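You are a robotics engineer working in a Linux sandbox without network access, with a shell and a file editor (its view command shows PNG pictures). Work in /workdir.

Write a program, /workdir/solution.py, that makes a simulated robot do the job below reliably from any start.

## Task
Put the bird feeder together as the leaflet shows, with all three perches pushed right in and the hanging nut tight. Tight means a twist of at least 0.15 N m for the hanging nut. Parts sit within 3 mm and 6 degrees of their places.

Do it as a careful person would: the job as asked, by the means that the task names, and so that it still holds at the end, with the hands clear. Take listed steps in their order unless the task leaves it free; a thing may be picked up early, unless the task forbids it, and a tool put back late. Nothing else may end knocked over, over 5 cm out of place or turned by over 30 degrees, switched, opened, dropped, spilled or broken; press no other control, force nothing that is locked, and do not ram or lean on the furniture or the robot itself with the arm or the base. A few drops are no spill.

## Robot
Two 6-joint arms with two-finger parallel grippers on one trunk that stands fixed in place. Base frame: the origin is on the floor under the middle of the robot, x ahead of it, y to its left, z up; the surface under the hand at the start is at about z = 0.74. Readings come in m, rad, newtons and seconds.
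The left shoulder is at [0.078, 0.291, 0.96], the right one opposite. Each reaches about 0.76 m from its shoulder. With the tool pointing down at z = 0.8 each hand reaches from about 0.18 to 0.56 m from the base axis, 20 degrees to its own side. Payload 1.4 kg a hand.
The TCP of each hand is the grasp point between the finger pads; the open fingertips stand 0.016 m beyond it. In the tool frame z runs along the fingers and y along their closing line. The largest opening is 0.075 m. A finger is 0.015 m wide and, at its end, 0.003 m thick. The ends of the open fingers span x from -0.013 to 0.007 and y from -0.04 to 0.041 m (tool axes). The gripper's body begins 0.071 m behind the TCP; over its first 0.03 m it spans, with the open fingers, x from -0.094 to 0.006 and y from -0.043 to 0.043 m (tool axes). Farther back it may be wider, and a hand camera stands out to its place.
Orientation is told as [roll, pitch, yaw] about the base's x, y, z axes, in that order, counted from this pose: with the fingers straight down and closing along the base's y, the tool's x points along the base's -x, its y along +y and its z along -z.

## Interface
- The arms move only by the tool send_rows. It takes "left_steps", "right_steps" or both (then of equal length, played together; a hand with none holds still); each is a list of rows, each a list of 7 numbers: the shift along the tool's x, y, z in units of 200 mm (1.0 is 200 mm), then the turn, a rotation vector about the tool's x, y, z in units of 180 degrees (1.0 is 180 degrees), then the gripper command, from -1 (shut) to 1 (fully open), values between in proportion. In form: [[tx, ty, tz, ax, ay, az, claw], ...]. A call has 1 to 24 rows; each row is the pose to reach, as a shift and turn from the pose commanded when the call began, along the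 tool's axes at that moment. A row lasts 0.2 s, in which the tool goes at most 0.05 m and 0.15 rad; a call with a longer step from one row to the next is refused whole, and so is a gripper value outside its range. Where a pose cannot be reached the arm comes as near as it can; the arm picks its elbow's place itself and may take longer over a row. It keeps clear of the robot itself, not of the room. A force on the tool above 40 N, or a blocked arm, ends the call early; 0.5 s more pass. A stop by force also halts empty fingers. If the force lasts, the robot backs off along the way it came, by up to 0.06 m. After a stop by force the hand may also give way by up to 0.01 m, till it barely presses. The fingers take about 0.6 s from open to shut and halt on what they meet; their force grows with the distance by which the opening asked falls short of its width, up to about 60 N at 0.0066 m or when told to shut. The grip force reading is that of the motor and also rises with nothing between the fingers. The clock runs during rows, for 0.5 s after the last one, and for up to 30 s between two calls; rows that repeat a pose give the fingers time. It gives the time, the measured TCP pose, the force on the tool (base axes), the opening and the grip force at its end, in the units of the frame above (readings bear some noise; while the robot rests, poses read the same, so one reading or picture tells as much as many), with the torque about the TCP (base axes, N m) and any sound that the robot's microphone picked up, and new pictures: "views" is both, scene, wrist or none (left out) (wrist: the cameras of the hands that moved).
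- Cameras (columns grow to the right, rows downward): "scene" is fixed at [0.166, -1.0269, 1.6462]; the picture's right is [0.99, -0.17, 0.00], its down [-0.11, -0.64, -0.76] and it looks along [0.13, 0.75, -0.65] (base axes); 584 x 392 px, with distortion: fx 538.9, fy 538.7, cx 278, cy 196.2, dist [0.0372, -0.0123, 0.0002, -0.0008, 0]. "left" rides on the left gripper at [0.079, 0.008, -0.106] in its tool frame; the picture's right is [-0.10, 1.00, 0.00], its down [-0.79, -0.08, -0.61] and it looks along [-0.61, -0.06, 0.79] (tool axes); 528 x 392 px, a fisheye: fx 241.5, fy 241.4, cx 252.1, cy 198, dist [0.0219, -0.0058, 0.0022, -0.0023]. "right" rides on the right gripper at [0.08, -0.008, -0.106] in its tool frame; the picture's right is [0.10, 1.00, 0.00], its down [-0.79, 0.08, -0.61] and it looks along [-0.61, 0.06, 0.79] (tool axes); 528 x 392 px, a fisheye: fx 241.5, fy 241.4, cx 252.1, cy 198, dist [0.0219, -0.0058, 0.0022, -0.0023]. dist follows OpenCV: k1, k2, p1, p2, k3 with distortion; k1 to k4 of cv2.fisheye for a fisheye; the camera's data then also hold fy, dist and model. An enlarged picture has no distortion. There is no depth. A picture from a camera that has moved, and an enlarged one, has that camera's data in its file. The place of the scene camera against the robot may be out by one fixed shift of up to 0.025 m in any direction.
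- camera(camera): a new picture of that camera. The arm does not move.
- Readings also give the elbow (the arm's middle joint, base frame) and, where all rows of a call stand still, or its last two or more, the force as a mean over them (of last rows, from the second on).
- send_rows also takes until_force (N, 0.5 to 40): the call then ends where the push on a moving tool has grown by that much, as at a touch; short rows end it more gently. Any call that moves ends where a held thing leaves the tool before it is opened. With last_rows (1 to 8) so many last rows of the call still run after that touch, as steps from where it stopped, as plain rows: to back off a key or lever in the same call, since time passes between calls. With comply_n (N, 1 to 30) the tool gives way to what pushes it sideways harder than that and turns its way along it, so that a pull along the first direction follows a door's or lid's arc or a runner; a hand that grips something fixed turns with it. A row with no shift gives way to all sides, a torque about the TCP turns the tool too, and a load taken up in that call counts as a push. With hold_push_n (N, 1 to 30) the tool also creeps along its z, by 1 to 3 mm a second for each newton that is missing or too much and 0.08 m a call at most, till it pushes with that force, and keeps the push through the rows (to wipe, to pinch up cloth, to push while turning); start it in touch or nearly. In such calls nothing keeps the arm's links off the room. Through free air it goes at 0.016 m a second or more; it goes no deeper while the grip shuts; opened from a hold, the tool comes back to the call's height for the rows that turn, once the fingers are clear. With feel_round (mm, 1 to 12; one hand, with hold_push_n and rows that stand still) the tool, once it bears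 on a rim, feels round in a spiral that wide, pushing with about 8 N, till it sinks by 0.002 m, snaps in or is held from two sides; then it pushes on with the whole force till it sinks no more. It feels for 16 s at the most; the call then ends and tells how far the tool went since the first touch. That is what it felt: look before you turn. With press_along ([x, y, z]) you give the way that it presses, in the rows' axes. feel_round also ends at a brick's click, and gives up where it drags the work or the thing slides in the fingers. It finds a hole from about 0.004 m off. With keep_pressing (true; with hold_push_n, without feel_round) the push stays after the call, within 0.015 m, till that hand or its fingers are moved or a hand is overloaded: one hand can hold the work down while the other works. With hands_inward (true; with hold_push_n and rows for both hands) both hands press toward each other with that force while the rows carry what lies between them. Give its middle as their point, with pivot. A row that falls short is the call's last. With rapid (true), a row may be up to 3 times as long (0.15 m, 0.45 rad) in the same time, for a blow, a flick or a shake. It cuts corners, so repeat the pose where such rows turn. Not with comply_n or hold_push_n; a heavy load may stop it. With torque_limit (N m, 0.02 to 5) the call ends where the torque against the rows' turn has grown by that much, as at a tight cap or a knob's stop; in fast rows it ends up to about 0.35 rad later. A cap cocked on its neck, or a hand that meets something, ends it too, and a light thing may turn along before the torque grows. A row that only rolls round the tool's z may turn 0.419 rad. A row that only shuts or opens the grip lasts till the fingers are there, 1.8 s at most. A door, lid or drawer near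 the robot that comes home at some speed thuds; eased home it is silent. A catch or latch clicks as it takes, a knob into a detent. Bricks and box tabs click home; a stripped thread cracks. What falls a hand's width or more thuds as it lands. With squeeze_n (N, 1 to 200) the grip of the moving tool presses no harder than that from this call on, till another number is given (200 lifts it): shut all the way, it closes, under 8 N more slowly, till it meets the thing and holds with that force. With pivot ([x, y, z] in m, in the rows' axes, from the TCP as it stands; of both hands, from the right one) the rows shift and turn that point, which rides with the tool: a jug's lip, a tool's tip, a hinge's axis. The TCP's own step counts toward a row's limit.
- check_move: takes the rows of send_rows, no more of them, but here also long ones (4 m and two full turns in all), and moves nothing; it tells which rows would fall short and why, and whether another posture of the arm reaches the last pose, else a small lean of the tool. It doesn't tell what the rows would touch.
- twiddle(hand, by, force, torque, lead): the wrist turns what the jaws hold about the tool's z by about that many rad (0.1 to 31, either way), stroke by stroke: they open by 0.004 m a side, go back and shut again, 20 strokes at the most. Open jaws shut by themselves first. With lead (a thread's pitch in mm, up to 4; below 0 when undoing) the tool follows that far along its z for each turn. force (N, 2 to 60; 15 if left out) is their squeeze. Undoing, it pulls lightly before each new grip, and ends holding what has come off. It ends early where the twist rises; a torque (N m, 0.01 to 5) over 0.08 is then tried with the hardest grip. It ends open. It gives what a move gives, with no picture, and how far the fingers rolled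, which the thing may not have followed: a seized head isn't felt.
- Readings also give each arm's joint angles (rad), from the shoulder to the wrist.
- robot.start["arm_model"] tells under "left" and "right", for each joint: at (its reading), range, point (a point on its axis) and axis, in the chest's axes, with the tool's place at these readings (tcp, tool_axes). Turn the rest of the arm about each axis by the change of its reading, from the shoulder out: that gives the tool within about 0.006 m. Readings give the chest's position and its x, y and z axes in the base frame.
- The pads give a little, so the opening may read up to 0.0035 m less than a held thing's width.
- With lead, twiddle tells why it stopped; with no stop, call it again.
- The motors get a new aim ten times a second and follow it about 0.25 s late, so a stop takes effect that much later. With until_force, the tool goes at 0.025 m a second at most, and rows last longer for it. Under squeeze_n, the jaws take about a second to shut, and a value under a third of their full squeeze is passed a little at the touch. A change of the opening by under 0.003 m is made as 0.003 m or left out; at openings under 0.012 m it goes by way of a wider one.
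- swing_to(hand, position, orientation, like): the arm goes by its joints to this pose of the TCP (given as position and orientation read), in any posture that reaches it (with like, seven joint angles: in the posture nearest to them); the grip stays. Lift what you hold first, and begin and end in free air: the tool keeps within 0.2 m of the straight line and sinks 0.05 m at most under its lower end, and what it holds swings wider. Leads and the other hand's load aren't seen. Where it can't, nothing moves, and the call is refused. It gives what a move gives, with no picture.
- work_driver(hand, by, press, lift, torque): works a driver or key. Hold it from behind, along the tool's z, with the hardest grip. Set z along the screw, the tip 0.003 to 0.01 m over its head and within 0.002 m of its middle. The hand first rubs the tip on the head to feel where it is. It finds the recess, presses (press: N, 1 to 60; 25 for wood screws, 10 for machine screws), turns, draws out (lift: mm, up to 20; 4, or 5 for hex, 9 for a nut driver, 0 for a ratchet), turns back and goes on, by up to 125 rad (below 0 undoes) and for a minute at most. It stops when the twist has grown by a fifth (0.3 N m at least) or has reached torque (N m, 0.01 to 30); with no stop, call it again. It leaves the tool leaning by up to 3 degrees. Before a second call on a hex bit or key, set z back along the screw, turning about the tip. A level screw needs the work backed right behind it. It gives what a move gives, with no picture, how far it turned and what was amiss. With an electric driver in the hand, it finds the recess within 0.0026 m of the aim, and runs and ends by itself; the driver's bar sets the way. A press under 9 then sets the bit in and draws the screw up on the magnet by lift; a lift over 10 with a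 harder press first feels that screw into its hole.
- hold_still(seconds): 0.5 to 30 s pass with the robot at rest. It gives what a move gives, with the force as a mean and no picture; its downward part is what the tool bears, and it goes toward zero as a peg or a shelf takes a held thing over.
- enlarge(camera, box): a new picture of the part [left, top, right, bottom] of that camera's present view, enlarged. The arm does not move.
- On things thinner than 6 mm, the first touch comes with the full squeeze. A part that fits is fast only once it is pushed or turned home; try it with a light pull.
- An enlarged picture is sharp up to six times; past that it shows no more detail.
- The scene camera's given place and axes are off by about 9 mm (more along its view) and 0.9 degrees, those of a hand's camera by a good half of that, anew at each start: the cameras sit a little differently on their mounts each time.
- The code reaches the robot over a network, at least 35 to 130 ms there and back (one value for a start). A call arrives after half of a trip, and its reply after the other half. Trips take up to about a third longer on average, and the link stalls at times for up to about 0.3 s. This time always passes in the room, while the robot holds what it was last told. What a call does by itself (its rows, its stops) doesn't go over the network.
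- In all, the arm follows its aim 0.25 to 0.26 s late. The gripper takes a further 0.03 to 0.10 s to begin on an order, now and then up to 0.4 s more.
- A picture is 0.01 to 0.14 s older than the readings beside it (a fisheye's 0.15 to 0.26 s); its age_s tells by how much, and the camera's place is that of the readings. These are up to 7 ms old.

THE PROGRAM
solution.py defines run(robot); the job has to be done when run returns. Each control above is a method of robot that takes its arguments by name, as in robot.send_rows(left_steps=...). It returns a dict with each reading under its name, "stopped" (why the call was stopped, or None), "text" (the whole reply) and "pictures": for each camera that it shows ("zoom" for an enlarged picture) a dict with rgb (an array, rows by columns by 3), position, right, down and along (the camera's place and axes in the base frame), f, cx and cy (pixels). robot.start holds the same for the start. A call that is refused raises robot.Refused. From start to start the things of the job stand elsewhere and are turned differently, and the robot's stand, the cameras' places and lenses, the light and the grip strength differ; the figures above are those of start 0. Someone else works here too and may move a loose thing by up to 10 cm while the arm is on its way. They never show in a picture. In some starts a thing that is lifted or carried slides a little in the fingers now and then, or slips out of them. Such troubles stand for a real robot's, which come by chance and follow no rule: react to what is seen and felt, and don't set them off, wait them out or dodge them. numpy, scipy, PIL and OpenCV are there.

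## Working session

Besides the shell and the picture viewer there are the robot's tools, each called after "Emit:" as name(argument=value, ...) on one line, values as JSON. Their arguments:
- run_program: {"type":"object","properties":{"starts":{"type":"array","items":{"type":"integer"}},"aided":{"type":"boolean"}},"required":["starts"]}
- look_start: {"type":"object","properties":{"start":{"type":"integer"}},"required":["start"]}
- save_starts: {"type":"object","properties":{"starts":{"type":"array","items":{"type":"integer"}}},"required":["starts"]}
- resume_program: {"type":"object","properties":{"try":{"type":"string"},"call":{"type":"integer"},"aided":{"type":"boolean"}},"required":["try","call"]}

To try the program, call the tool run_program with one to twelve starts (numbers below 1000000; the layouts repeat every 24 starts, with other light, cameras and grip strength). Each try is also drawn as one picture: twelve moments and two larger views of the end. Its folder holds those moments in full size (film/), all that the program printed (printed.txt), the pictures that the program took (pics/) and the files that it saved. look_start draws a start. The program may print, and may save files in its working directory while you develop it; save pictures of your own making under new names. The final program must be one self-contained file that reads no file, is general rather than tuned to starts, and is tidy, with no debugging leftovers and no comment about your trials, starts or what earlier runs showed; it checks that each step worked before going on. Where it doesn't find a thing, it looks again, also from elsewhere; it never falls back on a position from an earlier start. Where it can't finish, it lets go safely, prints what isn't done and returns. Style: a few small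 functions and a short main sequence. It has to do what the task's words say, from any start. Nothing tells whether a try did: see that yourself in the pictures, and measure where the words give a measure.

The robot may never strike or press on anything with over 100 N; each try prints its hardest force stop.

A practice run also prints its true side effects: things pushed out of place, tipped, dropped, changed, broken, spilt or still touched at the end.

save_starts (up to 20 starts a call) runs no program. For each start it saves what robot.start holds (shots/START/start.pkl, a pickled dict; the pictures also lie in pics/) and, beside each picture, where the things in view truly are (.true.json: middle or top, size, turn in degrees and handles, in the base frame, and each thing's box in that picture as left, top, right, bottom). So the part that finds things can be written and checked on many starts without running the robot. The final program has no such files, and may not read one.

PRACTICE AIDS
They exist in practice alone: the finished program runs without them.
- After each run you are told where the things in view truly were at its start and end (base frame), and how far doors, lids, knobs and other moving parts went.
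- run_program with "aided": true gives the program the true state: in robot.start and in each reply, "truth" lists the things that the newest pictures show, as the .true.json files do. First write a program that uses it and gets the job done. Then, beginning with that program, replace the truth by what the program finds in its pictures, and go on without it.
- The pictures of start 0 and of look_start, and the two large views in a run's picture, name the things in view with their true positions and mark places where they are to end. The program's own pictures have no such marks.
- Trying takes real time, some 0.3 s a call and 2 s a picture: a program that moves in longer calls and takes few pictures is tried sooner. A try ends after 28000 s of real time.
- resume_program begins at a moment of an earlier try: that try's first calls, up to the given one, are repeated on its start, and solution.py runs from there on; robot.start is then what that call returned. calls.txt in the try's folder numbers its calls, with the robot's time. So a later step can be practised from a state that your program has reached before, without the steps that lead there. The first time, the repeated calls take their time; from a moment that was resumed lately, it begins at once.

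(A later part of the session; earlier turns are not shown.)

Emit:
run_program(starts=[145,146,148,150,153,154,158,159,162,165,166,167])

```text
start 145: the program ran to its end; ended at 1252 s after 791 calls; force stops 0; side effects: none; picture: runs/085_start145/film.png
truly, at the start (base frame, m): feeder dish middle [0.445, 0.035, 0.84], turned 92.0 degrees; seed cone middle [0.521, 0.261, 0.762], turned 98.0 degrees; port collar middle [0.415, 0.224, 0.778], turned -116.0 degrees; perch middle [0.324, -0.116, 0.763], turned -90.0 degrees; perch middle [0.323, -0.176, 0.763], turned -90.0 degrees; perch middle [0.323, -0.236, 0.763], turned -90.0 degrees; seed tube middle [0.415, 0.416, 0.791], turned 126.0 degrees; feeder roof middle [0.243, 0.026, 0.765], turned -159.0 degrees; hanging nut middle [0.449, -0.235, 0.758], turned 139.0 degrees; bird feeder parts board middle [0.393, 0.053, 0.751], turned -90.0 degrees; bird feeder leaflet middle [0.703, 0.128, 0.873], turned -84.0 degrees
truly, at the end (base frame, m): feeder dish middle [0.294, 0.18, 0.84], turned -29.0 degrees; port collar middle [0.289, 0.187, 0.792], turned -149.0 degrees; perch middle [0.259, 0.237, 0.785], turned -150.0 degrees; perch middle [0.361, 0.181, 0.785], turned 95.0 degrees; perch middle [0.26, 0.121, 0.785], turned -28.0 degrees; seed tube middle [0.294, 0.18, 0.855], turned 2.0 degrees; feeder roof middle [0.294, 0.18, 0.905], turned -158.0 degrees; hanging nut middle [0.294, 0.18, 0.943], turned 158.0 degrees; sponge middle [0.535, -0.605, 0.896]; bird feeder parts board middle [0.393, 0.053, 0.751], turned -90.0 degrees; coffee bean beaker middle [0.39, -0.7, 0.92], turned 90.0 degrees
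trouble: the tube slipped out

start 146: the program ran to its end; ended at 833 s after 442 calls; force stops 0; side effects: none; picture: runs/085_start146/film.png
truly, at the start (base frame, m): feeder dish middle [0.351, 0.061, 0.84], turned -124.0 degrees; seed cone middle [0.548, 0.143, 0.762], turned 55.0 degrees; port collar middle [0.549, 0.227, 0.778], turned 9.0 degrees; perch middle [0.366, -0.169, 0.763], turned -89.0 degrees; perch middle [0.368, -0.229, 0.763], turned -89.0 degrees; perch middle [0.369, -0.289, 0.763], turned -89.0 degrees; seed tube middle [0.302, 0.217, 0.791], turned -70.0 degrees; feeder roof middle [0.545, -0.155, 0.765], turned -75.0 degrees; hanging nut middle [0.406, -0.332, 0.758], turned -70.0 degrees; bird feeder parts board middle [0.431, 0.003, 0.751], turned -89.0 degrees
truly, at the end (base frame, m): feeder dish middle [0.426, 0.09, 0.84], turned 17.0 degrees; port collar middle [0.418, 0.092, 0.792], turned -103.0 degrees; perch middle [0.472, 0.141, 0.784], turned 139.0 degrees; perch middle [0.446, 0.025, 0.785], turned 15.0 degrees; perch middle [0.316, 0.186, 0.755], turned 119.0 degrees; seed tube middle [0.302, 0.217, 0.791], turned -70.0 degrees; feeder roof middle [0.545, -0.155, 0.765], turned -75.0 degrees; hanging nut middle [0.406, -0.331, 0.758], turned -70.0 degrees; bird feeder parts board middle [0.431, 0.003, 0.751], turned -89.0 degrees; sponge middle [0.585, -0.655, 0.896]; coffee bean beaker middle [0.44, -0.75, 0.92], turned 90.0 degrees
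trouble: the perch is not in its place
trouble: there is no room or reach for the perch
trouble: there is no room or reach for the perch
trouble: there is no room or reach for the perch
trouble: there is no room or reach for the perch
trouble: there is no room or reach for the perch
trouble: there is no room or reach for the perch
trouble: there is no room or reach for the perch
trouble: there is no room or reach for the perch
trouble: there is no room or reach for the perch
not done: fit perch (perch)
not done: stack (tube)
not done: stack (roof)
not done: stack (nut)
not done: tighten (nut)
not done: fit perch (perch)
not done: fit perch (perch)
not done: fit perch (perch)

start 148: the program ran to its end; ended at 1277 s after 770 calls; force stops 0; side effects: none; picture: runs/085_start148/film.png
truly, at the start (base frame, m): feeder dish middle [0.375, -0.027, 0.84], turned -86.0 degrees; seed cone middle [0.451, 0.106, 0.762], turned 5.0 degrees; port collar middle [0.463, 0.255, 0.778], turned 120.0 degrees; perch middle [0.321, -0.165, 0.763], turned -90.0 degrees; perch middle [0.321, -0.225, 0.763], turned -90.0 degrees; perch middle [0.321, -0.285, 0.763], turned -90.0 degrees; seed tube middle [0.225, 0.12, 0.791], turned -85.0 degrees; feeder roof middle [0.509, -0.179, 0.765], turned -97.0 degrees; hanging nut middle [0.391, -0.305, 0.758], turned -34.0 degrees; bird feeder parts board middle [0.39, 0.005, 0.751], turned -90.0 degrees
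truly, at the end (base frame, m): feeder dish middle [0.376, 0.121, 0.84], turned 161.0 degrees; port collar middle [0.379, 0.129, 0.792], turned 161.0 degrees; perch middle [0.31, 0.108, 0.785], turned -83.0 degrees; perch middle [0.398, 0.184, 0.785], turned 165.0 degrees; perch middle [0.421, 0.071, 0.785], turned 43.0 degrees; seed tube middle [0.376, 0.121, 0.855], turned -14.0 degrees; feeder roof middle [0.376, 0.121, 0.905], turned -29.0 degrees; hanging nut middle [0.376, 0.121, 0.943], turned 161.0 degrees; sponge middle [0.535, -0.655, 0.896]; bird feeder parts board middle [0.39, 0.005, 0.751], turned -90.0 degrees; coffee bean beaker middle [0.39, -0.75, 0.92], turned 90.0 degrees
trouble: the cone slipped out
trouble: there is no room or reach for the cone

start 150: the program ran to its end; ended at 1267 s after 730 calls; force stops 0; side effects: none; picture: runs/085_start150/film.png
truly, at the start (base frame, m): feeder dish middle [0.339, -0.093, 0.84], turned 172.0 degrees; seed cone middle [0.291, 0.03, 0.762], turned 116.0 degrees; port collar middle [0.44, 0.383, 0.778], turned -85.0 degrees; perch middle [0.373, -0.197, 0.763], turned -89.0 degrees; perch middle [0.374, -0.257, 0.763], turned -89.0 degrees; perch middle [0.375, -0.317, 0.763], turned -89.0 degrees; seed tube middle [0.502, 0.249, 0.791], turned 160.0 degrees; feeder roof middle [0.549, -0.188, 0.765], turned -8.0 degrees; hanging nut middle [0.454, -0.334, 0.758], turned 55.0 degrees; bird feeder parts board middle [0.439, -0.026, 0.751], turned -89.0 degrees
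truly, at the end (base frame, m): feeder dish middle [0.362, -0.048, 0.84], turned 116.0 degrees; seed cone middle [0.362, -0.048, 0.776], turned 84.0 degrees; port collar middle [0.362, -0.056, 0.792], turned -4.0 degrees; perch middle [0.423, -0.019, 0.785], turned 119.0 degrees; perch middle [0.308, -0.009, 0.785], turned -121.0 degrees; perch middle [0.358, -0.114, 0.785], turned -3.0 degrees; seed tube middle [0.363, -0.047, 0.855], turned 85.0 degrees; feeder roof middle [0.362, -0.047, 0.905], turned -22.0 degrees; hanging nut middle [0.362, -0.048, 0.943], turned 38.0 degrees; bird feeder parts board middle [0.439, -0.026, 0.751], turned -89.0 degrees

start 153: the program ran to its end; ended at 1316 s after 814 calls; force stops 0; side effects: none; picture: runs/085_start153/film.png
truly, at the start (base frame, m): feeder dish middle [0.296, 0.043, 0.84], turned 131.0 degrees; seed cone middle [0.241, 0.199, 0.762], turned -175.0 degrees; port collar middle [0.27, 0.307, 0.778], turned 85.0 degrees; perch middle [0.308, -0.151, 0.763], turned -90.0 degrees; perch middle [0.309, -0.211, 0.763], turned -90.0 degrees; perch middle [0.309, -0.271, 0.763], turned -90.0 degrees; seed tube middle [0.372, 0.2, 0.791], turned -163.0 degrees; feeder roof middle [0.461, -0.165, 0.765], turned -109.0 degrees; hanging nut middle [0.42, -0.306, 0.758], turned -112.0 degrees; bird feeder parts board middle [0.376, 0.019, 0.751], turned -90.0 degrees
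truly, at the end (base frame, m): feeder dish middle [0.372, -0.038, 0.84], turned -34.0 degrees; seed cone middle [0.372, -0.038, 0.776], turned -79.0 degrees; port collar middle [0.38, -0.038, 0.792], turned 86.0 degrees; perch middle [0.343, 0.023, 0.785], turned -157.0 degrees; perch middle [0.333, -0.093, 0.785], turned -34.0 degrees; perch middle [0.439, -0.043, 0.785], turned 81.0 degrees; seed tube middle [0.371, -0.037, 0.855], turned -167.0 degrees; feeder roof middle [0.372, -0.037, 0.905], turned -118.0 degrees; hanging nut middle [0.372, -0.038, 0.943], turned 9.0 degrees; bird feeder parts board middle [0.376, 0.019, 0.751], turned -90.0 degrees; sponge middle [0.535, -0.655, 0.896]; coffee bean beaker middle [0.39, -0.75, 0.92], turned 90.0 degrees
trouble: the nut slipped out
trouble: the nut slipped out

start 154: the program ran to its end; ended at 1194 s after 718 calls; force stops 0; side effects: none; picture: runs/085_start154/film.png
truly, at the start (base frame, m): feeder dish middle [0.296, -0.017, 0.84], turned -62.0 degrees; seed cone middle [0.309, 0.268, 0.762], turned -158.0 degrees; port collar middle [0.485, 0.246, 0.778], turned -96.0 degrees; perch middle [0.325, -0.212, 0.763], turned -90.0 degrees; perch middle [0.325, -0.272, 0.763], turned -90.0 degrees; perch middle [0.325, -0.332, 0.763], turned -90.0 degrees; seed tube middle [0.472, 0.077, 0.791], turned 94.0 degrees; feeder roof middle [0.468, -0.202, 0.765], turned -17.0 degrees; hanging nut middle [0.437, -0.437, 0.758], turned 173.0 degrees; bird feeder parts board middle [0.395, -0.042, 0.751], turned -90.0 degrees; bird feeder leaflet middle [0.704, 0.001, 0.873], turned -86.0 degrees
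truly, at the end (base frame, m): feeder dish middle [0.325, 0.14, 0.84], turned -173.0 degrees; port collar middle [0.318, 0.135, 0.792], turned -53.0 degrees; perch middle [0.316, 0.207, 0.785], turned -171.0 degrees; perch middle [0.387, 0.115, 0.785], turned 75.0 degrees; perch middle [0.271, 0.1, 0.785], turned -54.0 degrees; seed tube middle [0.325, 0.141, 0.855], turned -72.0 degrees; feeder roof middle [0.325, 0.141, 0.905], turned -24.0 degrees; hanging nut middle [0.325, 0.14, 0.943], turned 32.0 degrees; bird feeder parts board middle [0.395, -0.042, 0.751], turned -90.0 degrees
trouble: missed the nut's eye

start 158: the program ran to its end; ended at 1456 s after 920 calls; force stops 0; side effects: none; picture: runs/085_start158/film.png
truly, at the start (base frame, m): feeder dish middle [0.511, 0.084, 0.84], turned 113.0 degrees; seed cone middle [0.372, 0.009, 0.762], turned -28.0 degrees; port collar middle [0.484, 0.428, 0.778], turned -168.0 degrees; perch middle [0.421, -0.115, 0.763], turned -90.0 degrees; perch middle [0.421, -0.175, 0.763], turned -90.0 degrees; perch middle [0.421, -0.235, 0.763], turned -90.0 degrees; seed tube middle [0.301, 0.114, 0.788], turned -61.0 degrees; feeder roof middle [0.524, -0.358, 0.765], turned -94.0 degrees; hanging nut middle [0.526, -0.254, 0.758], turned 15.0 degrees; bird feeder parts board middle [0.49, 0.055, 0.751], turned -90.0 degrees
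truly, at the end (base frame, m): feeder dish middle [0.41, 0.057, 0.84], turned 161.0 degrees; port collar middle [0.401, 0.056, 0.792], turned -79.0 degrees; perch middle [0.431, 0.121, 0.785], turned 165.0 degrees; perch middle [0.344, 0.045, 0.785], turned -83.0 degrees; perch middle [0.454, 0.007, 0.785], turned 43.0 degrees; seed tube middle [0.41, 0.057, 0.855], turned 8.0 degrees; feeder roof middle [0.409, 0.056, 0.905], turned -3.0 degrees; hanging nut middle [0.41, 0.057, 0.943], turned 146.0 degrees; bird feeder parts board middle [0.49, 0.055, 0.751], turned -90.0 degrees; coffee bean beaker middle [0.49, -0.7, 0.92], turned 90.0 degrees; sponge middle [0.635, -0.605, 0.896]
trouble: the perch is not in its place
trouble: cannot pick up the fallen perch

start 159: the program ran to its end; ended at 1254 s after 719 calls; force stops 0; side effects: none; picture: runs/085_start159/film.png
truly, at the start (base frame, m): feeder dish middle [0.308, 0.05, 0.84], turned -149.0 degrees; seed cone middle [0.349, 0.195, 0.762], turned 143.0 degrees; port collar middle [0.255, 0.396, 0.778], turned -104.0 degrees; perch middle [0.261, -0.15, 0.763], turned -90.0 degrees; perch middle [0.261, -0.21, 0.763], turned -90.0 degrees; perch middle [0.262, -0.27, 0.763], turned -90.0 degrees; seed tube middle [0.377, 0.405, 0.791], turned 144.0 degrees; feeder roof middle [0.38, -0.227, 0.765], turned -166.0 degrees; hanging nut middle [0.42, -0.37, 0.758], turned 162.0 degrees; bird feeder parts board middle [0.328, 0.02, 0.751], turned -90.0 degrees; bird feeder leaflet middle [0.653, -0.009, 0.873], turned -79.0 degrees
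truly, at the end (base frame, m): feeder dish middle [0.308, 0.051, 0.84], turned -151.0 degrees; port collar middle [0.304, 0.058, 0.792], turned -151.0 degrees; perch middle [0.375, 0.049, 0.785], turned 85.0 degrees; perch middle [0.274, -0.007, 0.785], turned -29.0 degrees; perch middle [0.276, 0.11, 0.785], turned -153.0 degrees; seed tube middle [0.308, 0.05, 0.855], turned -17.0 degrees; feeder roof middle [0.308, 0.05, 0.905], turned -67.0 degrees; hanging nut middle [0.308, 0.051, 0.943], turned 33.0 degrees; sponge middle [0.485, -0.655, 0.896]; bird feeder parts board middle [0.328, 0.021, 0.751], turned -90.0 degrees; coffee bean beaker middle [0.34, -0.75, 0.92], turned 90.0 degrees

start 162: the program ran to its end; ended at 1069 s after 664 calls; force stops 0; side effects: none; picture: runs/085_start162/film.png
truly, at the start (base frame, m): feeder dish middle [0.457, 0.011, 0.84], turned -89.0 degrees; seed cone middle [0.574, 0.124, 0.762], turned 51.0 degrees; port collar middle [0.551, 0.276, 0.778], turned -162.0 degrees; perch middle [0.371, -0.161, 0.763], turned -89.0 degrees; perch middle [0.372, -0.221, 0.763], turned -89.0 degrees; perch middle [0.373, -0.281, 0.763], turned -89.0 degrees; seed tube middle [0.441, 0.35, 0.791], turned 40.0 degrees; feeder roof middle [0.286, -0.011, 0.765], turned -144.0 degrees; hanging nut middle [0.448, -0.384, 0.758], turned 67.0 degrees; bird feeder parts board middle [0.437, 0.011, 0.751], turned -89.0 degrees
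truly, at the end (base frame, m): feeder dish middle [0.443, 0.141, 0.84], turned -126.0 degrees; port collar middle [0.442, 0.133, 0.792], turned -6.0 degrees; perch middle [0.505, 0.168, 0.785], turned 112.0 degrees; perch middle [0.389, 0.181, 0.785], turned -128.0 degrees; perch middle [0.436, 0.074, 0.785], turned -5.0 degrees; seed tube middle [0.443, 0.141, 0.855], turned -96.0 degrees; feeder roof middle [0.443, 0.141, 0.905], turned -60.0 degrees; hanging nut middle [0.443, 0.141, 0.943], turned 138.0 degrees; bird feeder parts board middle [0.436, 0.011, 0.751], turned -89.0 degrees; sponge middle [0.585, -0.655, 0.896]; coffee bean beaker middle [0.44, -0.75, 0.92], turned 90.0 degrees
trouble: the left arm was stopped: stopped in row 1 (left hand): the held thing left the tool; the commanded pose is now the measured one

start 165: the program ran to its end; ended at 1345 s after 789 calls; force stops 0; side effects: none; picture: runs/085_start165/film.png
truly, at the start (base frame, m): feeder dish middle [0.409, 0.036, 0.84], turned 76.0 degrees; seed cone middle [0.376, 0.285, 0.762], turned 6.0 degrees; port collar middle [0.429, 0.387, 0.778], turned 83.0 degrees; perch middle [0.375, -0.118, 0.763], turned -89.0 degrees; perch middle [0.376, -0.178, 0.763], turned -89.0 degrees; perch middle [0.377, -0.238, 0.763], turned -89.0 degrees; seed tube middle [0.279, 0.285, 0.791], turned 148.0 degrees; feeder roof middle [0.615, -0.273, 0.765], turned 159.0 degrees; hanging nut middle [0.515, -0.335, 0.758], turned 106.0 degrees; bird feeder parts board middle [0.441, 0.053, 0.751], turned -89.0 degrees
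truly, at the end (base frame, m): feeder dish middle [0.374, 0.019, 0.84], turned 59.0 degrees; port collar middle [0.374, 0.028, 0.792], turned 179.0 degrees; perch middle [0.315, -0.013, 0.785], turned -61.0 degrees; perch middle [0.375, 0.087, 0.785], turned -177.0 degrees; perch middle [0.432, -0.014, 0.785], turned 61.0 degrees; seed tube middle [0.374, 0.02, 0.855], turned 97.0 degrees; feeder roof middle [0.374, 0.02, 0.905], turned -153.0 degrees; hanging nut middle [0.374, 0.019, 0.943], turned 57.0 degrees; bird feeder parts board middle [0.441, 0.053, 0.751], turned -89.0 degrees; coffee bean beaker middle [0.44, -0.7, 0.92], turned 90.0 degrees; sponge middle [0.585, -0.605, 0.896]
trouble: the left arm cannot bring the collar there

start 166: the program ran to its end; ended at 1363 s after 785 calls; force stops 0; side effects: none; picture: runs/085_start166/film.png
truly, at the start (base frame, m): feeder dish middle [0.339, -0.063, 0.84], turned 82.0 degrees; seed cone middle [0.212, 0.014, 0.76], turned 100.0 degrees; port collar middle [0.496, 0.055, 0.778], turned 115.0 degrees; perch middle [0.321, -0.265, 0.763], turned -90.0 degrees; perch middle [0.321, -0.325, 0.763], turned -90.0 degrees; perch middle [0.321, -0.385, 0.763], turned -90.0 degrees; seed tube middle [0.468, 0.177, 0.791], turned 33.0 degrees; feeder roof middle [0.456, -0.315, 0.765], turned 41.0 degrees; hanging nut middle [0.381, -0.425, 0.758], turned -79.0 degrees; bird feeder parts board middle [0.39, -0.095, 0.751], turned -90.0 degrees; bird feeder leaflet middle [0.694, 0.003, 0.873], turned -87.0 degrees
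truly, at the end (base frame, m): feeder dish middle [0.375, -0.104, 0.84], turned -90.0 degrees; seed cone middle [0.376, -0.104, 0.776], turned 93.0 degrees; port collar middle [0.379, -0.097, 0.792], turned 151.0 degrees; perch middle [0.408, -0.046, 0.785], turned 154.0 degrees; perch middle [0.308, -0.106, 0.785], turned -89.0 degrees; perch middle [0.41, -0.162, 0.785], turned 27.0 degrees; seed tube middle [0.376, -0.105, 0.855], turned -86.0 degrees; feeder roof middle [0.376, -0.104, 0.905], turned 61.0 degrees; hanging nut middle [0.375, -0.104, 0.943], turned 161.0 degrees; bird feeder parts board middle [0.39, -0.095, 0.751], turned -90.0 degrees
trouble: the perch slipped out
trouble: there is no room or reach for the perch

start 167: the program ran to its end; ended at 1492 s after 917 calls; force stops 0; side effects: bf perch1 on the floor; picture: runs/085_start167/film.png
truly, at the start (base frame, m): feeder dish middle [0.499, -0.073, 0.84], turned 88.0 degrees; seed cone middle [0.388, 0.226, 0.762], turned 97.0 degrees; port collar middle [0.53, 0.145, 0.778], turned -156.0 degrees; perch middle [0.421, -0.215, 0.763], turned -90.0 degrees; perch middle [0.421, -0.275, 0.763], turned -90.0 degrees; perch middle [0.421, -0.335, 0.763], turned -90.0 degrees; seed tube middle [0.356, 0.112, 0.791], turned 63.0 degrees; feeder roof middle [0.59, -0.286, 0.765], turned 31.0 degrees; hanging nut middle [0.593, -0.423, 0.758], turned -65.0 degrees; bird feeder parts board middle [0.49, -0.045, 0.751], turned -90.0 degrees
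truly, at the end (base frame, m): feeder dish middle [0.377, -0.012, 0.84], turned -144.0 degrees; port collar middle [0.372, -0.005, 0.792], turned -144.0 degrees; perch middle [0.337, 0.042, 0.785], turned -144.0 degrees; perch middle [0.351, -0.074, 0.785], turned -22.0 degrees; seed tube middle [0.377, -0.012, 0.855], turned 69.0 degrees; feeder roof middle [0.377, -0.012, 0.905], turned 10.0 degrees; hanging nut middle [0.377, -0.012, 0.943], turned 164.0 degrees; bird feeder parts board middle [0.49, -0.045, 0.751], turned -90.0 degrees
trouble: missed the collar
trouble: missed the nut's eye
trouble: missed the nut's eye
trouble: cannot reach the nut's eye
```

View /workdir/runs/085_start167/film.png

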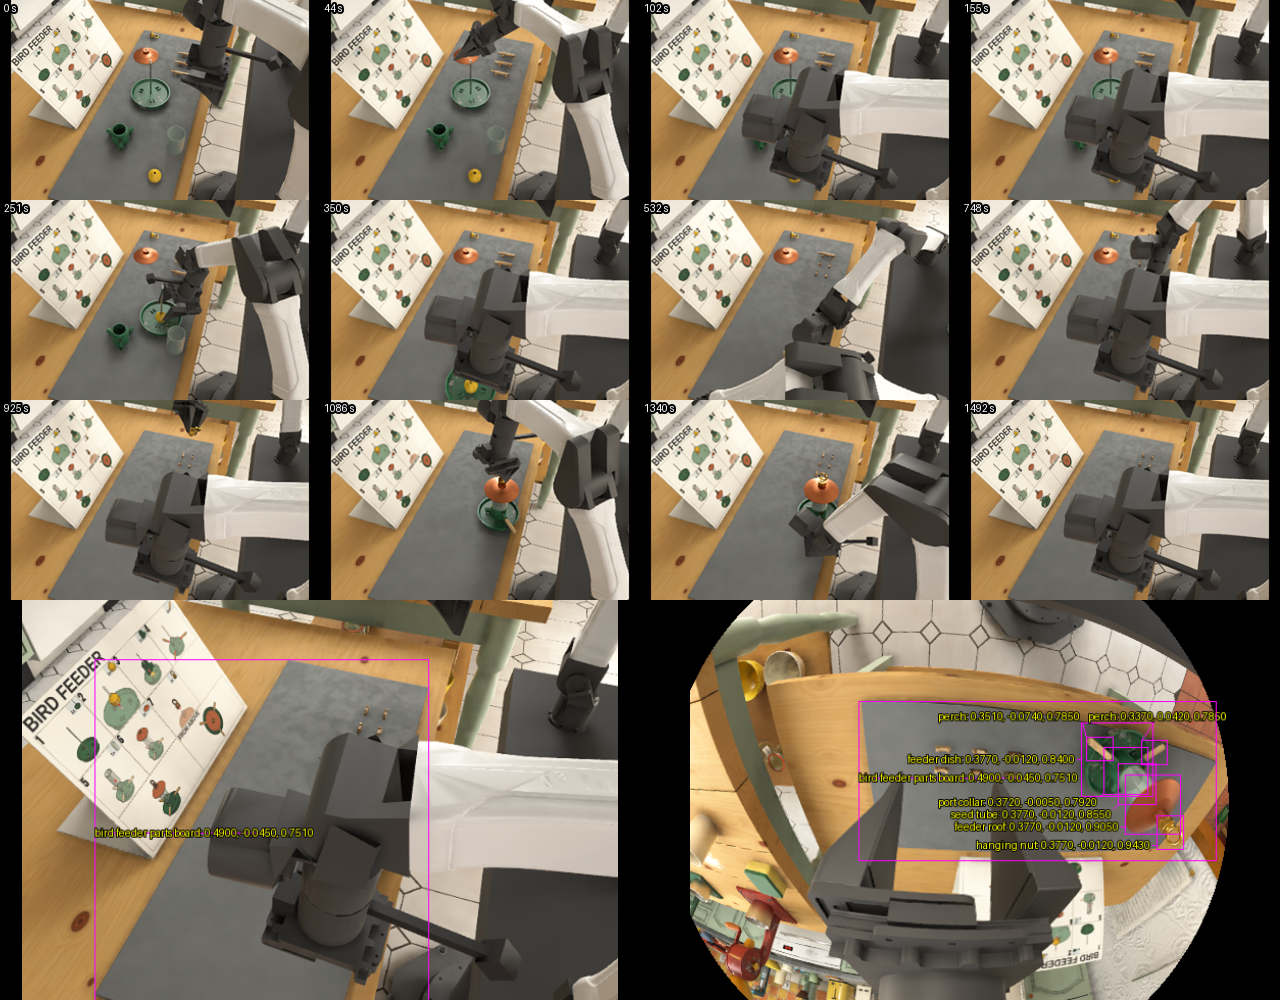

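View /workdir/runs/085_start146/film.png

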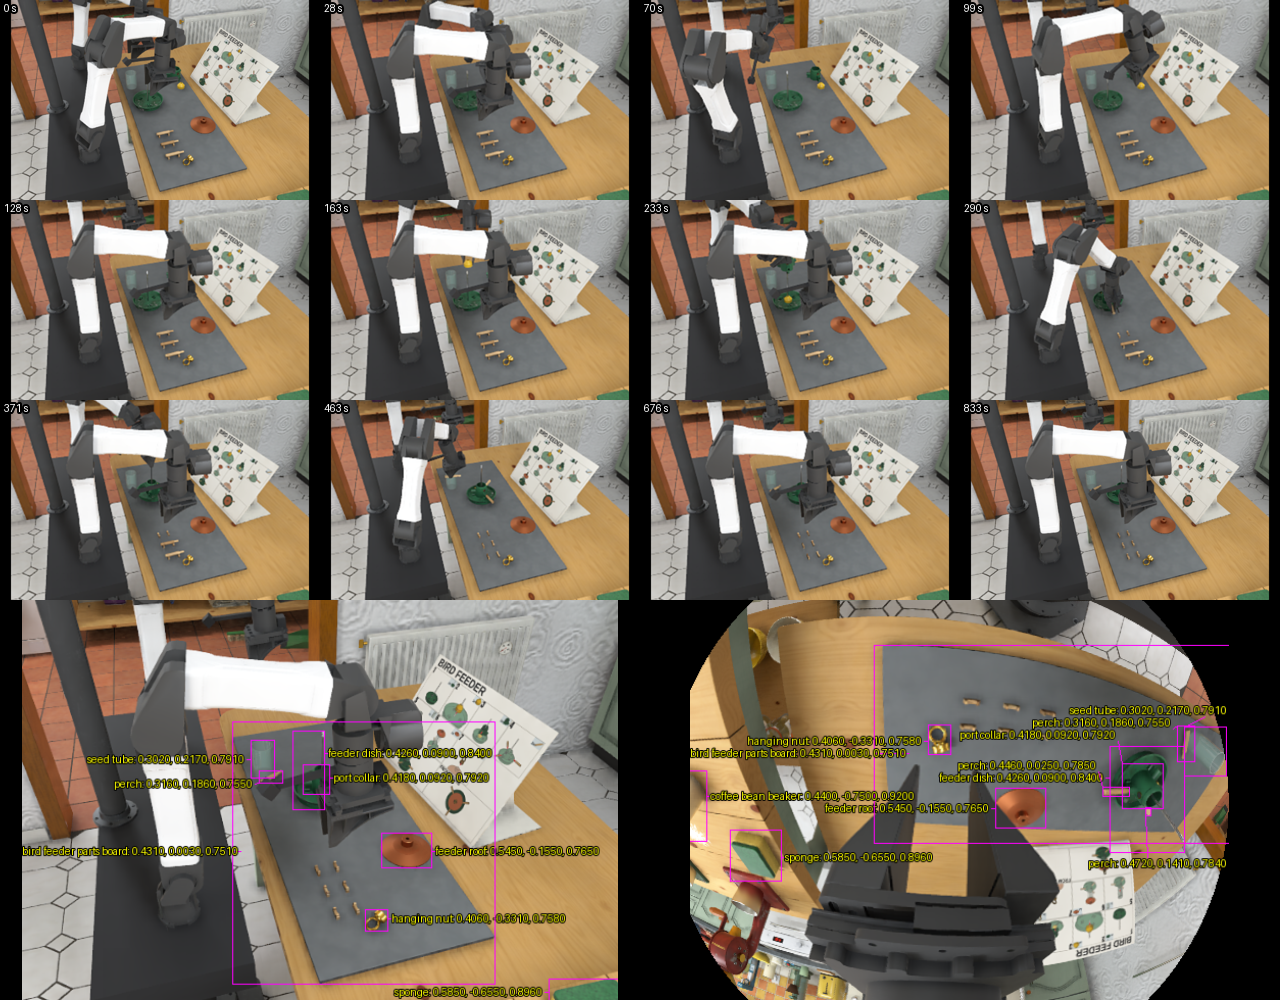

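```bash
cd /workdir; ls runs/085_start167 runs/085_start167/film; ls runs/085_start167/pics | wc -l; ls runs/085_start167/pics | head -8; tail -5 runs/085_start167/calls.txt | cut -c1-300; cat ov.py; ls dev; wc -l dev/*.py
```

```text
runs/085_start167:
calls.txt
film
film.png
pics
printed.txt
solution.py

runs/085_start167/film:
00_0s.png
01_44s.png
02_102s.png
03_155s.png
04_251s.png
05_350s.png
06_532s.png
07_748s.png
08_925s.png
09_1086s.png
10_1340s.png
11_1492s.png
738
000_left.json
000_left.png
000_right.json
000_right.png
000_scene.json
000_scene.png
002_zoom.json
002_zoom.png
913 1483.6 s send_rows
914 1483.7 s enlarge
915 1484.2 s enlarge
916 1487.2 s send_rows
917 1491.6 s send_rows
import sys,glob; sys.path.insert(0,'/workdir/dev')
from harness import tile,cv2
run=glob.glob('/workdir/runs/'+sys.argv[1])[0]; cols,scale=int(sys.argv[2]),float(sys.argv[3]); ims=[]
for a in sys.argv[4:]:
    f=f'{run}/m/{int(a):04d}.jpg' if a.isdigit() else (glob.glob(f'{run}/{a}')+glob.glob(f'{run}/{a}.jpg')+glob.glob(f'{run}/pics/{a}.png'))[0]
    im=cv2.imread(f)[...,::-1].copy()
    if not a.isdigit(): cv2.putText(im,a,(3,18),0,.55,(255,255,0),2)
    ims.append(im)
tile(ims,cols,scale)
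__pycache__
bias.py
ed.py
exp_drop.py
exp_wig.py
fake.py
feeder.py
full.py
harness.py
kin.py
lint.py
mot.py
plot.py
selfcol.py
sfit.py
shapes.py
t_collar.py
t_fing.py
t_fric.py
t_fric2.py
vis.py
wrapper.py
    31 dev/bias.py
     7 dev/ed.py
    30 dev/exp_drop.py
    32 dev/exp_wig.py
    75 dev/fake.py
  2096 dev/feeder.py
   127 dev/full.py
   126 dev/harness.py
    60 dev/kin.py
    15 dev/lint.py
    58 dev/mot.py
    16 dev/plot.py
    22 dev/selfcol.py
    31 dev/sfit.py
    75 dev/shapes.py
    15 dev/t_collar.py
    20 dev/t_fing.py
    10 dev/t_fric.py
    11 dev/t_fric2.py
   175 dev/vis.py
     3 dev/wrapper.py
  3035 total
```

```bash
cd /workdir && cat dev/harness.py dev/full.py dev/wrapper.py sum.sh; cat dev/ed.py
```

```text
"dev only: logs, checkpoints"
import sys,os,pickle,io,time,traceback,glob,json
import numpy as np, cv2
import feeder as F
from feeder import *
np.set_printoptions(precision=2,suppress=True,linewidth=220)
KINDS={k.name:k for k in (DISH,CONE,COLLAR,PERCH,TUBE,ROOF,NUT,ROD,TIPS,CRADLES,LUGS)}
class G: n=0; t=0; logf=None; bench=None; truth=None; pic=None; last={}; quiet=False
def log(*a):
    s='%4d %6.1f '%(G.n,G.t)+' '.join(str(x) for x in a)
    if G.logf: G.logf.write(s+'\n'); G.logf.flush()
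    elif not G.quiet: print(s)
F.log=log
class Spy:
    def __init__(s,robot): s._r=robot; s.start=robot.start; s.Refused=robot.Refused
    def __getattr__(s,name):
        f=getattr(s._r,name)
        def call(**k):
            t0=time.time()
            try: r=f(**k)
            except s._r.Refused as e:
                log('REFUSED',name,str(e)[:300]); raise
            c=G.cost.setdefault(name,[0,0]); c[0]+=1; c[1]+=round(time.time()-t0,1)
            G.n+=1; G.t=r.get('time',G.t); G.reply=r
            if r.get('truth'): G.truth=r['truth']
            if r.get('pictures'): G.pic={k:v for k,v in list(r['pictures'].values())[0].items() if k!='rgb'}
            txt=r.get('text','')
            extra=[l for l in txt.split('\n') if l and not l.startswith(('time','left_','right_','chest','truth','stops so far')) and 'joints allow' not in l] if name not in('enlarge','camera') else []
            if G.gaps and name=='send_rows': log('   gaps',[(r[h+'_finger_gap'],r[h+'_gripper_force']) for h in('left','right')])
            if r.get('stopped') or (extra and G.verbose): log('  reply',name,r.get('stopped'),extra)
            return r
        return call
G.cost={}; G.verbose=True; G.gaps=False
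class Pk(pickle.Pickler):
    def persistent_id(s,o):
        if isinstance(o,F.Kind): return o.name
        if isinstance(o,Spy) or o is getattr(G.bench,'robot',0): return 'robot'
        if isinstance(o,np.ndarray) and o.ndim==3 and o.size>1e5: return 'none'
class Up(pickle.Unpickler):
    def persistent_load(s,k): return s.robot if k=='robot' else None if k=='none' else KINDS[k]
def dump(o,f):
    with open(f,'wb') as h: Pk(h).dump(o)
def undump(f,robot=None):
    u=Up(open(f,'rb')); u.robot=robot; o=u.load(); b=o[0] if isinstance(o,tuple) else o
    if not hasattr(b,'calibrated'):
        b.calibrated=b.floor==BOARD; b.dice=np.random.default_rng(0)
        for x in b.belief.bodies: x.strayed=False; x.gripped=0; x.shunned=[]
    b.slack=getattr(b,'slack',0.)
    for a in b.arms: a.burden=getattr(a,'burden',0); a.force=np.zeros(3)
    return o
def mark(name,*extra):
    dump((G.bench,G.n,extra),f'ck_{name}.pkl'); log('MARK',name,'call',G.n)
def overlay(pic,kind,pose,hiding,pose0=None):
    im=np.clip(pic.rgb,0,255).astype(np.uint8); k=528/len(im); im=cv2.resize(im,(528,528),interpolation=cv2.INTER_CUBIC)
    for P,cols in ((pose0,((0,255,255),)*2),(pose,((255,0,0),(0,0,255)))):
        if P is None: continue
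        e=Edges(pic,kind,P,hiding,(7 if P is pose else 14)/k)
        if len(e.points)==0: continue
        for u,o in zip(e.project(P)[0],e.outline): cv2.circle(im,tuple(np.round(((u+.5)*k-.5)*16).astype(int).tolist()),18,cols[0] if o else cols[1],-1,cv2.LINE_AA,4)
    return im
_fit,_measure=F.fit,F.measure
def fit_(picture,kind,pose,prior,doubt,blockers):
    r=_fit(picture,kind,pose,prior,doubt,blockers); G.fits.append(dict(crop=picture,pose=r[0],info=r[1],agree=r[2],prior=prior,doubt=doubt,hiding=blockers,size=picture.size)); return r
def measure_(arm,part,picture,*a,**k):
    if G.logf: dump((arm.bench,arm.side,arm.belief.bodies.index(part),G.pic,a or tuple(k.values())),f'm/{G.n:04d}.pkl')
    t=time.time(); G.fits=[]; ok=_measure(arm,part,picture,*a,**k); G.last=L=max(G.fits,key=lambda f:f['agree'])
    tw=twist_between(L['prior'],L['pose']); w=both(arm.camera.pose)@tw*np.repeat([1e3,1/DEG],3)
    G.line='%s %s %s agree %.2f chi %.1f size %d'%(arm.side[0].upper(),part.kind.name,'ok' if ok else 'NO',L['agree'],tw@solve(L['doubt'],tw),L['size'])+(' vs %.2f'%min(f['agree'] for f in G.fits))*(len(G.fits)>1)
    log('see',G.line,w.round(1),'%.1fs'%(time.time()-t))
    G.im=overlay(L['crop'],part.kind,L['pose'],L['hiding'],L['prior'])
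    cv2.putText(G.im,'%d %s'%(G.n,G.line),(3,18),0,.55,(255,255,0),2)
    if G.logf: cv2.imwrite(f'm/{G.n:04d}.jpg',G.im[...,::-1])
    return ok
F.fit,F.measure=fit_,measure_
U=np.repeat([1e3,1/DEG],3)
def rel(a,c):
    J=both(c.pose).T@a.seen_from(c); return twist_between(SAME,inv(c.pose)@a.pose)*U, np.sqrt(np.diag(J@a.belief.cov@J.T))*U
def report(b):
    for a in b.arms:
        sd=np.sqrt(np.diag(b.belief.cov))
        log(a.side,'base',a.values[:3]*1e3,'off',a.values[3:9]/DEG,'sd',sd[a.errors][3:9]/DEG,'sag',a.values[9:15]/DEG,'cam',twist_between(a.mount,a.camera.local)*np.repeat([1e3,1/DEG],3),'sd',sd[a.camera.errors]*np.repeat([1e3,1/DEG],3))
    for p in b.parts: log(p.kind.name,p.known,(p.middle*1e3).round(1),'z axis',p.pose[:3,2],'yaw %.1f'%(np.arctan2(p.pose[1,0],p.pose[0,0])/DEG))
    log('board',b.board.round(3).tolist())
def begin(robot,ck=None):
    os.makedirs('m',exist_ok=True); G.logf=open('log.txt','w'); spy=Spy(robot); G.n=0; G.truth=robot.start.get('truth')
    if ck:
        G.bench,G.n,G.extra=undump(ck,spy); log('resumed',ck)
    else: G.bench=Bench(spy)
    return G.bench
def guarded(f,*a):
    try: f(*a)
    except Exception:
        log(traceback.format_exc()); print(traceback.format_exc()[-700:])
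def snap(cam,name,box=None):
    r=G.bench.robot.enlarge(camera=cam,box=box) if box else G.bench.robot.camera(camera=cam)
    cv2.imwrite(name+'.jpg',list(r['pictures'].values())[0]['rgb'][...,::-1])
def scene(P,size,name):
    if not hasattr(G,'sc'): G.sc=G.bench.robot.camera(camera='scene')['pictures']['scene']
    c=G.sc; x=array([c['right'],c['down'],c['along']])@(array(P)-c['position']); u=x[:2]/x[2]*c['f']+[c['cx'],c['cy']]; w=size*c['f']/x[2]/2
    box=[int(max(0,u[0]-w*1.3)),int(max(0,u[1]-w)),int(min(583,u[0]+w*1.3)),int(min(391,u[1]+w))]
    try: snap('scene',name,box)
    except Exception: pass
def load_pic(run,ref):
    for f in sorted(glob.glob(run+'/pics/*.json')):
        d=json.load(open(f))
        if 'f' in d and all(np.allclose(d[k],ref[k]) for k in ('f','cx','cy','position','age_s')): break
    else: raise KeyError
    d['rgb']=cv2.imread(f[:-4]+'png')[...,::-1].copy(); return Picture(d)
def replay(run,n):
    b,side,i,ref,a=undump(f'{run}/m/{n:04d}.pkl'); arm=getattr(b,side); G.n=n
    if not hasattr(b,'lugs'): b.lugs=Part(b.belief,LUGS,b.dish)
    return b,arm,b.belief.bodies[i],load_pic(run,ref),a
def tile(ims,cols=4,scale=.7,out='/workdir/pics/m.png'):
    ims=[cv2.resize(i,None,fx=scale,fy=scale,interpolation=cv2.INTER_AREA) for i in ims]
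    h=max(i.shape[0] for i in ims);w=max(i.shape[1] for i in ims)
    W=np.zeros((h*((len(ims)+cols-1)//cols),w*cols,3),np.uint8)
    for k,i in enumerate(ims): W[k//cols*h:k//cols*h+i.shape[0],k%cols*w:k%cols*w+i.shape[1]]=i
    cv2.imwrite(out,W[...,::-1])
_glide=F.Arm.glide
def glide_(self,goal,*a,**k):
    q0=self.joints; tq=self.joints_for(goal); r=_glide(self,goal,*a,**k)
    if G.moves: log('   glide',self.side[0],'want',((tq-q0)*1e3).round(),'miss',((tq-self.joints)*1e3).round(),'lead',((self.aim-self.joints)*1e3).round(),(twist_between(self.pose,goal)*U).round(1))
    return r
F.Arm.glide=glide_; G.moves=True
def zoom(arm,P,name,half=44):
    u=arm.lens.pixels(apply(inv(arm.camera.pose),P)); u=np.clip(u,half,arm.lens.size-half-1); snap(arm.side,name,np.r_[u-half,u+half].astype(int).tolist())
import sys; sys.path.insert(0,'/workdir/dev')
from harness import *
import harness
def truth(b):
    if not G.truth: return
    b.robot.camera(camera='scene'); T=G.truth; d=next((t for t in T if t['name']=='feeder dish'),None)
    if d: log('   truth',[(t['name'].split()[-1][:4],round(1e3*float(np.hypot(*np.subtract(t['centre'],d['centre'])[:2])),1),round(1e3*t['foot_top_z'][0]-749),t.get('tilt')) for t in T if np.hypot(*np.subtract(t['centre'],d['centre'])[:2])<.08 and 'board' not in t['name']])
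def trace(name,fmt=lambda *a:''):
    f=getattr(F,name)
    def g(*a,**k):
        log('>',name,fmt(*a)); return f(*a,**k)
    g.__name__=name; setattr(F,name,g)
trace('set_down',lambda a,p,g:'%s %s %s'%(a.side,p.kind.name,np.reshape(g,(-1,4,4))[0,:3,2:].T.round(2).tolist())); trace('grasp',lambda a,p,h:'%s %s'%(a.side,p.kind.name)); trace('enter'); trace('sweep',lambda b,w:[p.kind.name for p in w if not p.known]); trace('let_go'); trace('examine',lambda b,p:p.kind.name); trace('try_place',lambda a,p,x:'%s %s %s'%(a.side,p.kind.name,x) ); trace('pick_up_fallen',lambda b,p:'%s %s %s'%(p.kind.name,p.middle.round(3).tolist(),p.pose[:3,2])); trace('watch_across'); trace('confirm'); trace('push_home'); trace('tighten')
_tg=F.Arm.glide
def tglide(self,goal,*a):
    _tg(self,goal,*a); t=G.track
    if t: d=twist_between(SAME,inv(t.base.pose@t.frame)@t.part.pose)*U; d[:2]=(t.frame[:3,:3]@np.r_[d[:2],0])[[0,2] if abs(t.frame[2,2])<.5 else [0,1]]; log('   sink want %.1f'%(1e3*(inv(t.base.pose@t.frame)@goal@t.part.local)[2,3]),d.round(1),G.reply[self.side+'_force'])
F.Arm.glide=tglide; G.track=None
_sink=F.Track.sink
def sink(self,stop):
    d=twist_between(SAME,inv(self.base.pose@self.frame)@self.part.pose)*U; log('   sink from',d.round(1),'doubt %.2f'%(1e3*doubt_across(self.part,self.base)))
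    G.track=self
    try: r=_sink(self,stop)
    finally: G.track=None
    if not r: log('   sink failed')
    return r
F.Track.sink=sink
_home=F.is_home
def home(a,p,s):
    r=_home(a,p,s); log('   perch out %.1f'%(1e3*norm(p.local[:2,3])-30)); return r
F.is_home=home
_prep=F.prepare
def prep(b,part,plan,*a):
    t=time.time(); r=_prep(b,part,plan,*a); log('> plan',part.kind.name,r[0].side,'%.2f'%plan(0)[0],'%ds'%(time.time()-t)); return r
F.prepare=prep
_send=F.Arm.send
def send(self,aims,loaded,**k):
    r=_send(self,aims,loaded,**k); f=G.reply[self.side+'_force']
    if r or norm(f)>14: log('   force',self.side[0],f,G.reply[self.side+'_wrist_torque'])
    return r
F.Arm.send=send
_grip=F.Arm.grip
def grip(self,gap,*a):
    _grip(self,gap,*a)
    if a: log('   grip',self.side[0],self.gap,G.reply[self.side+'_force'])
F.Arm.grip=grip
def say(*s):
    s=' '.join(map(str,s))
    log('!!',s); print(G.n,s)
    e=sys.exc_info()[2]
    if e: log('   at',[(x.name,x.lineno) for x in traceback.extract_tb(e) if 'feeder' in x.filename])
F.print=say; G.moves=False
_att=F.attempt
def att(action,b,*a):
    if a:
        mark('s%d'%G.step)
        if G.chaos: G.chaos()
    r=_att(action,b,*a); truth(b); return r
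F.attempt=att
def job(b,first,last):
    if first<0: F.attempt(F.survey,b); F.attempt(F.find_parts,b); report(b)
    for G.step,(step,part) in list(enumerate(F.steps(b)))[max(first,0):last]:
        if not F.attempt(F.do_step,b,step,part): say('not done: '+part.kind.name); break
    F.attempt(F.free_hands,b); mark('end')
def main(robot,ck=None,last=None):
    t=time.time(); b=begin(robot,ck and glob.glob('/workdir/runs/%s*/ck_s%d.pkl'%ck)[0]); guarded(job,b,ck[1] if ck else -1,last); log('END %ds'%(time.time()-t),{k:(v[0],int(v[1])) for k,v in G.cost.items()},'cpu %d'%time.process_time())
trace('find_lugs')
_wig=F.Track.wiggle
def wig(self,stop):
    log('   wiggle'); return _wig(self,stop)
F.Track.wiggle=wig
def spoil_collar():
    init=F.Track.__init__
    def f(self,arm,part,*a):
        init(self,arm,part,*a)
        if part.kind is COLLAR: self.frame=self.frame@spin(Z,3*DEG)
    F.Track.__init__=f
_seat=F.check_seat
def seat(a,p,*k):
    r=_seat(a,p,*k); log('   seat',p.kind.name,(r*1e3).round(1)); return r
F.check_seat=seat
_probe=F.Track.probe
def probe(self,*a):
    log('   probe'); r=_probe(self,*a); log('   probe',r,(self.aside[:3,3]*1e3).round(1)); return r
F.Track.probe=probe
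def where(b,part):
    if not G.truth: return
    b.robot.camera(camera='scene'); T=[t for t in G.truth if t['name'].split()[-1]==part.kind.name]
    if T: t=min(T,key=lambda t:norm(t['centre']-part.middle)); log('   TRUE',t['name'],t['centre'],t.get('tilt'),'believed',part.known,part.middle.round(3).tolist(),'tilt %.0f'%(np.arccos(part.pose[2,2].clip(-1,1))/DEG))
G.drop=None; G.chaos=None
_send2=F.Arm.send
def send2(self,aims,loaded,**k):
    j=G.drop(self,aims) if G.drop and self.held else None
    if j is not None and j is not False:
        G.drop=None; j=len(aims)//2 if j is True else j; part=next(p for p in self.held if p.parent is self); gripped=self.gripped; self.gripped=0
        if j: _send2(self,aims[:j],True)
        log('!! injected drop',part.kind.name,'from dish',((part.middle-G.bench.dish.pose[:3,3])*1e3).round())
        self.claw=min(1,2*(self.gap+.006)/OPEN-1); _send2(self,(aims[j:]+aims[-1:]*3)[:3],True); self.claw=-1; self.gripped=gripped
        try: return _send2(self,[self.aim]*4,True)
        finally: where(G.bench,part)
    return _send2(self,aims,loaded,**k)
F.Arm.send=send2
def near_dish(r,skip=0.0):
    "drops the part once it is within r of the dish's axis and has gone skip further"
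    gone=[0.0]
    def f(arm,aims):
        part=next(p for p in arm.held if p.parent is arm)
        if part.kind is DISH or part.picked_at is None: return None
        P=apply(arm.pose_at(array([arm.joints]+list(aims)))@part.local,part.kind.middle[None])[:,0]
        for j in range(1,len(P)):
            if gone[0] or norm((P[j]-G.bench.dish.middle)[:2])<r:
                gone[0]+=1e-6+norm(P[j]-P[j-1])
                if gone[0]>skip: return j
    return f
def chaos(seed,steps=range(8)):
    def arm_it():
        d=np.random.default_rng(seed*100+G.step); G.drop=near_dish(d.uniform(.02,.13),d.choice([0,0,d.uniform(0,.06)])) if G.step in steps else None
    G.chaos=arm_it
_ff=F.follow_feeder
def ff(arm):
    t=time.time(); r=_ff(arm); log('   dragged %.1f  %.1fs'%(r/DEG,time.time()-t)); return r
F.follow_feeder=ff
def chaos2(seed):
    steps=((0,1,2,7),(3,5,6,7),(0,1,4,6))[seed%3]
    def arm_it():
        d=np.random.default_rng(seed*100+G.step); G.drop=near_dish(d.uniform(.015,.10),d.choice([0,0,d.uniform(0,.06),d.uniform(0,.12)])) if G.step in steps else None
    G.chaos=arm_it
import sys; sys.path.insert(0,'/workdir/dev')
import full
def run(robot): full.main(robot)
#!/bin/bash
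# sum.sh RUNPREFIX : the steps and troubles of a run
for p in "$@"; do for d in /workdir/runs/$p*; do echo "== $(basename $d)"; grep -E '!!|at \[|perch out|> plan|set_down|sweep \[.[a-z]|REFUSED|reply|END|Error|check_not|force|sink failed' $d/log.txt | grep -v "None \['stops so far" | awk '{$2=""; k=$3 $4 $5 $6 $7; if(k!=p || $3!="reply")print; p=k}' | cut -c1-${W:-150} | head -${N:-45}; grep truth $d/log.txt | tail -1 | cut -c1-330; done; done
def sub(f,*pairs):
    f='/workdir/'+('' if '/' in f else 'src/')+f; s=open(f).read()
    for a,b in zip(pairs[::2],pairs[1::2]):
        assert a in s,(f,a); s=s.replace(a,b)
    open(f,'w').write(s)
def cut(f,a,b,new):
    f='/workdir/'+('' if '/' in f else 'src/')+f; s=open(f).read(); i=s.index(a); j=s.index(b,i) if b else len(s); open(f,'w').write(s[:i]+new+s[j:])
```

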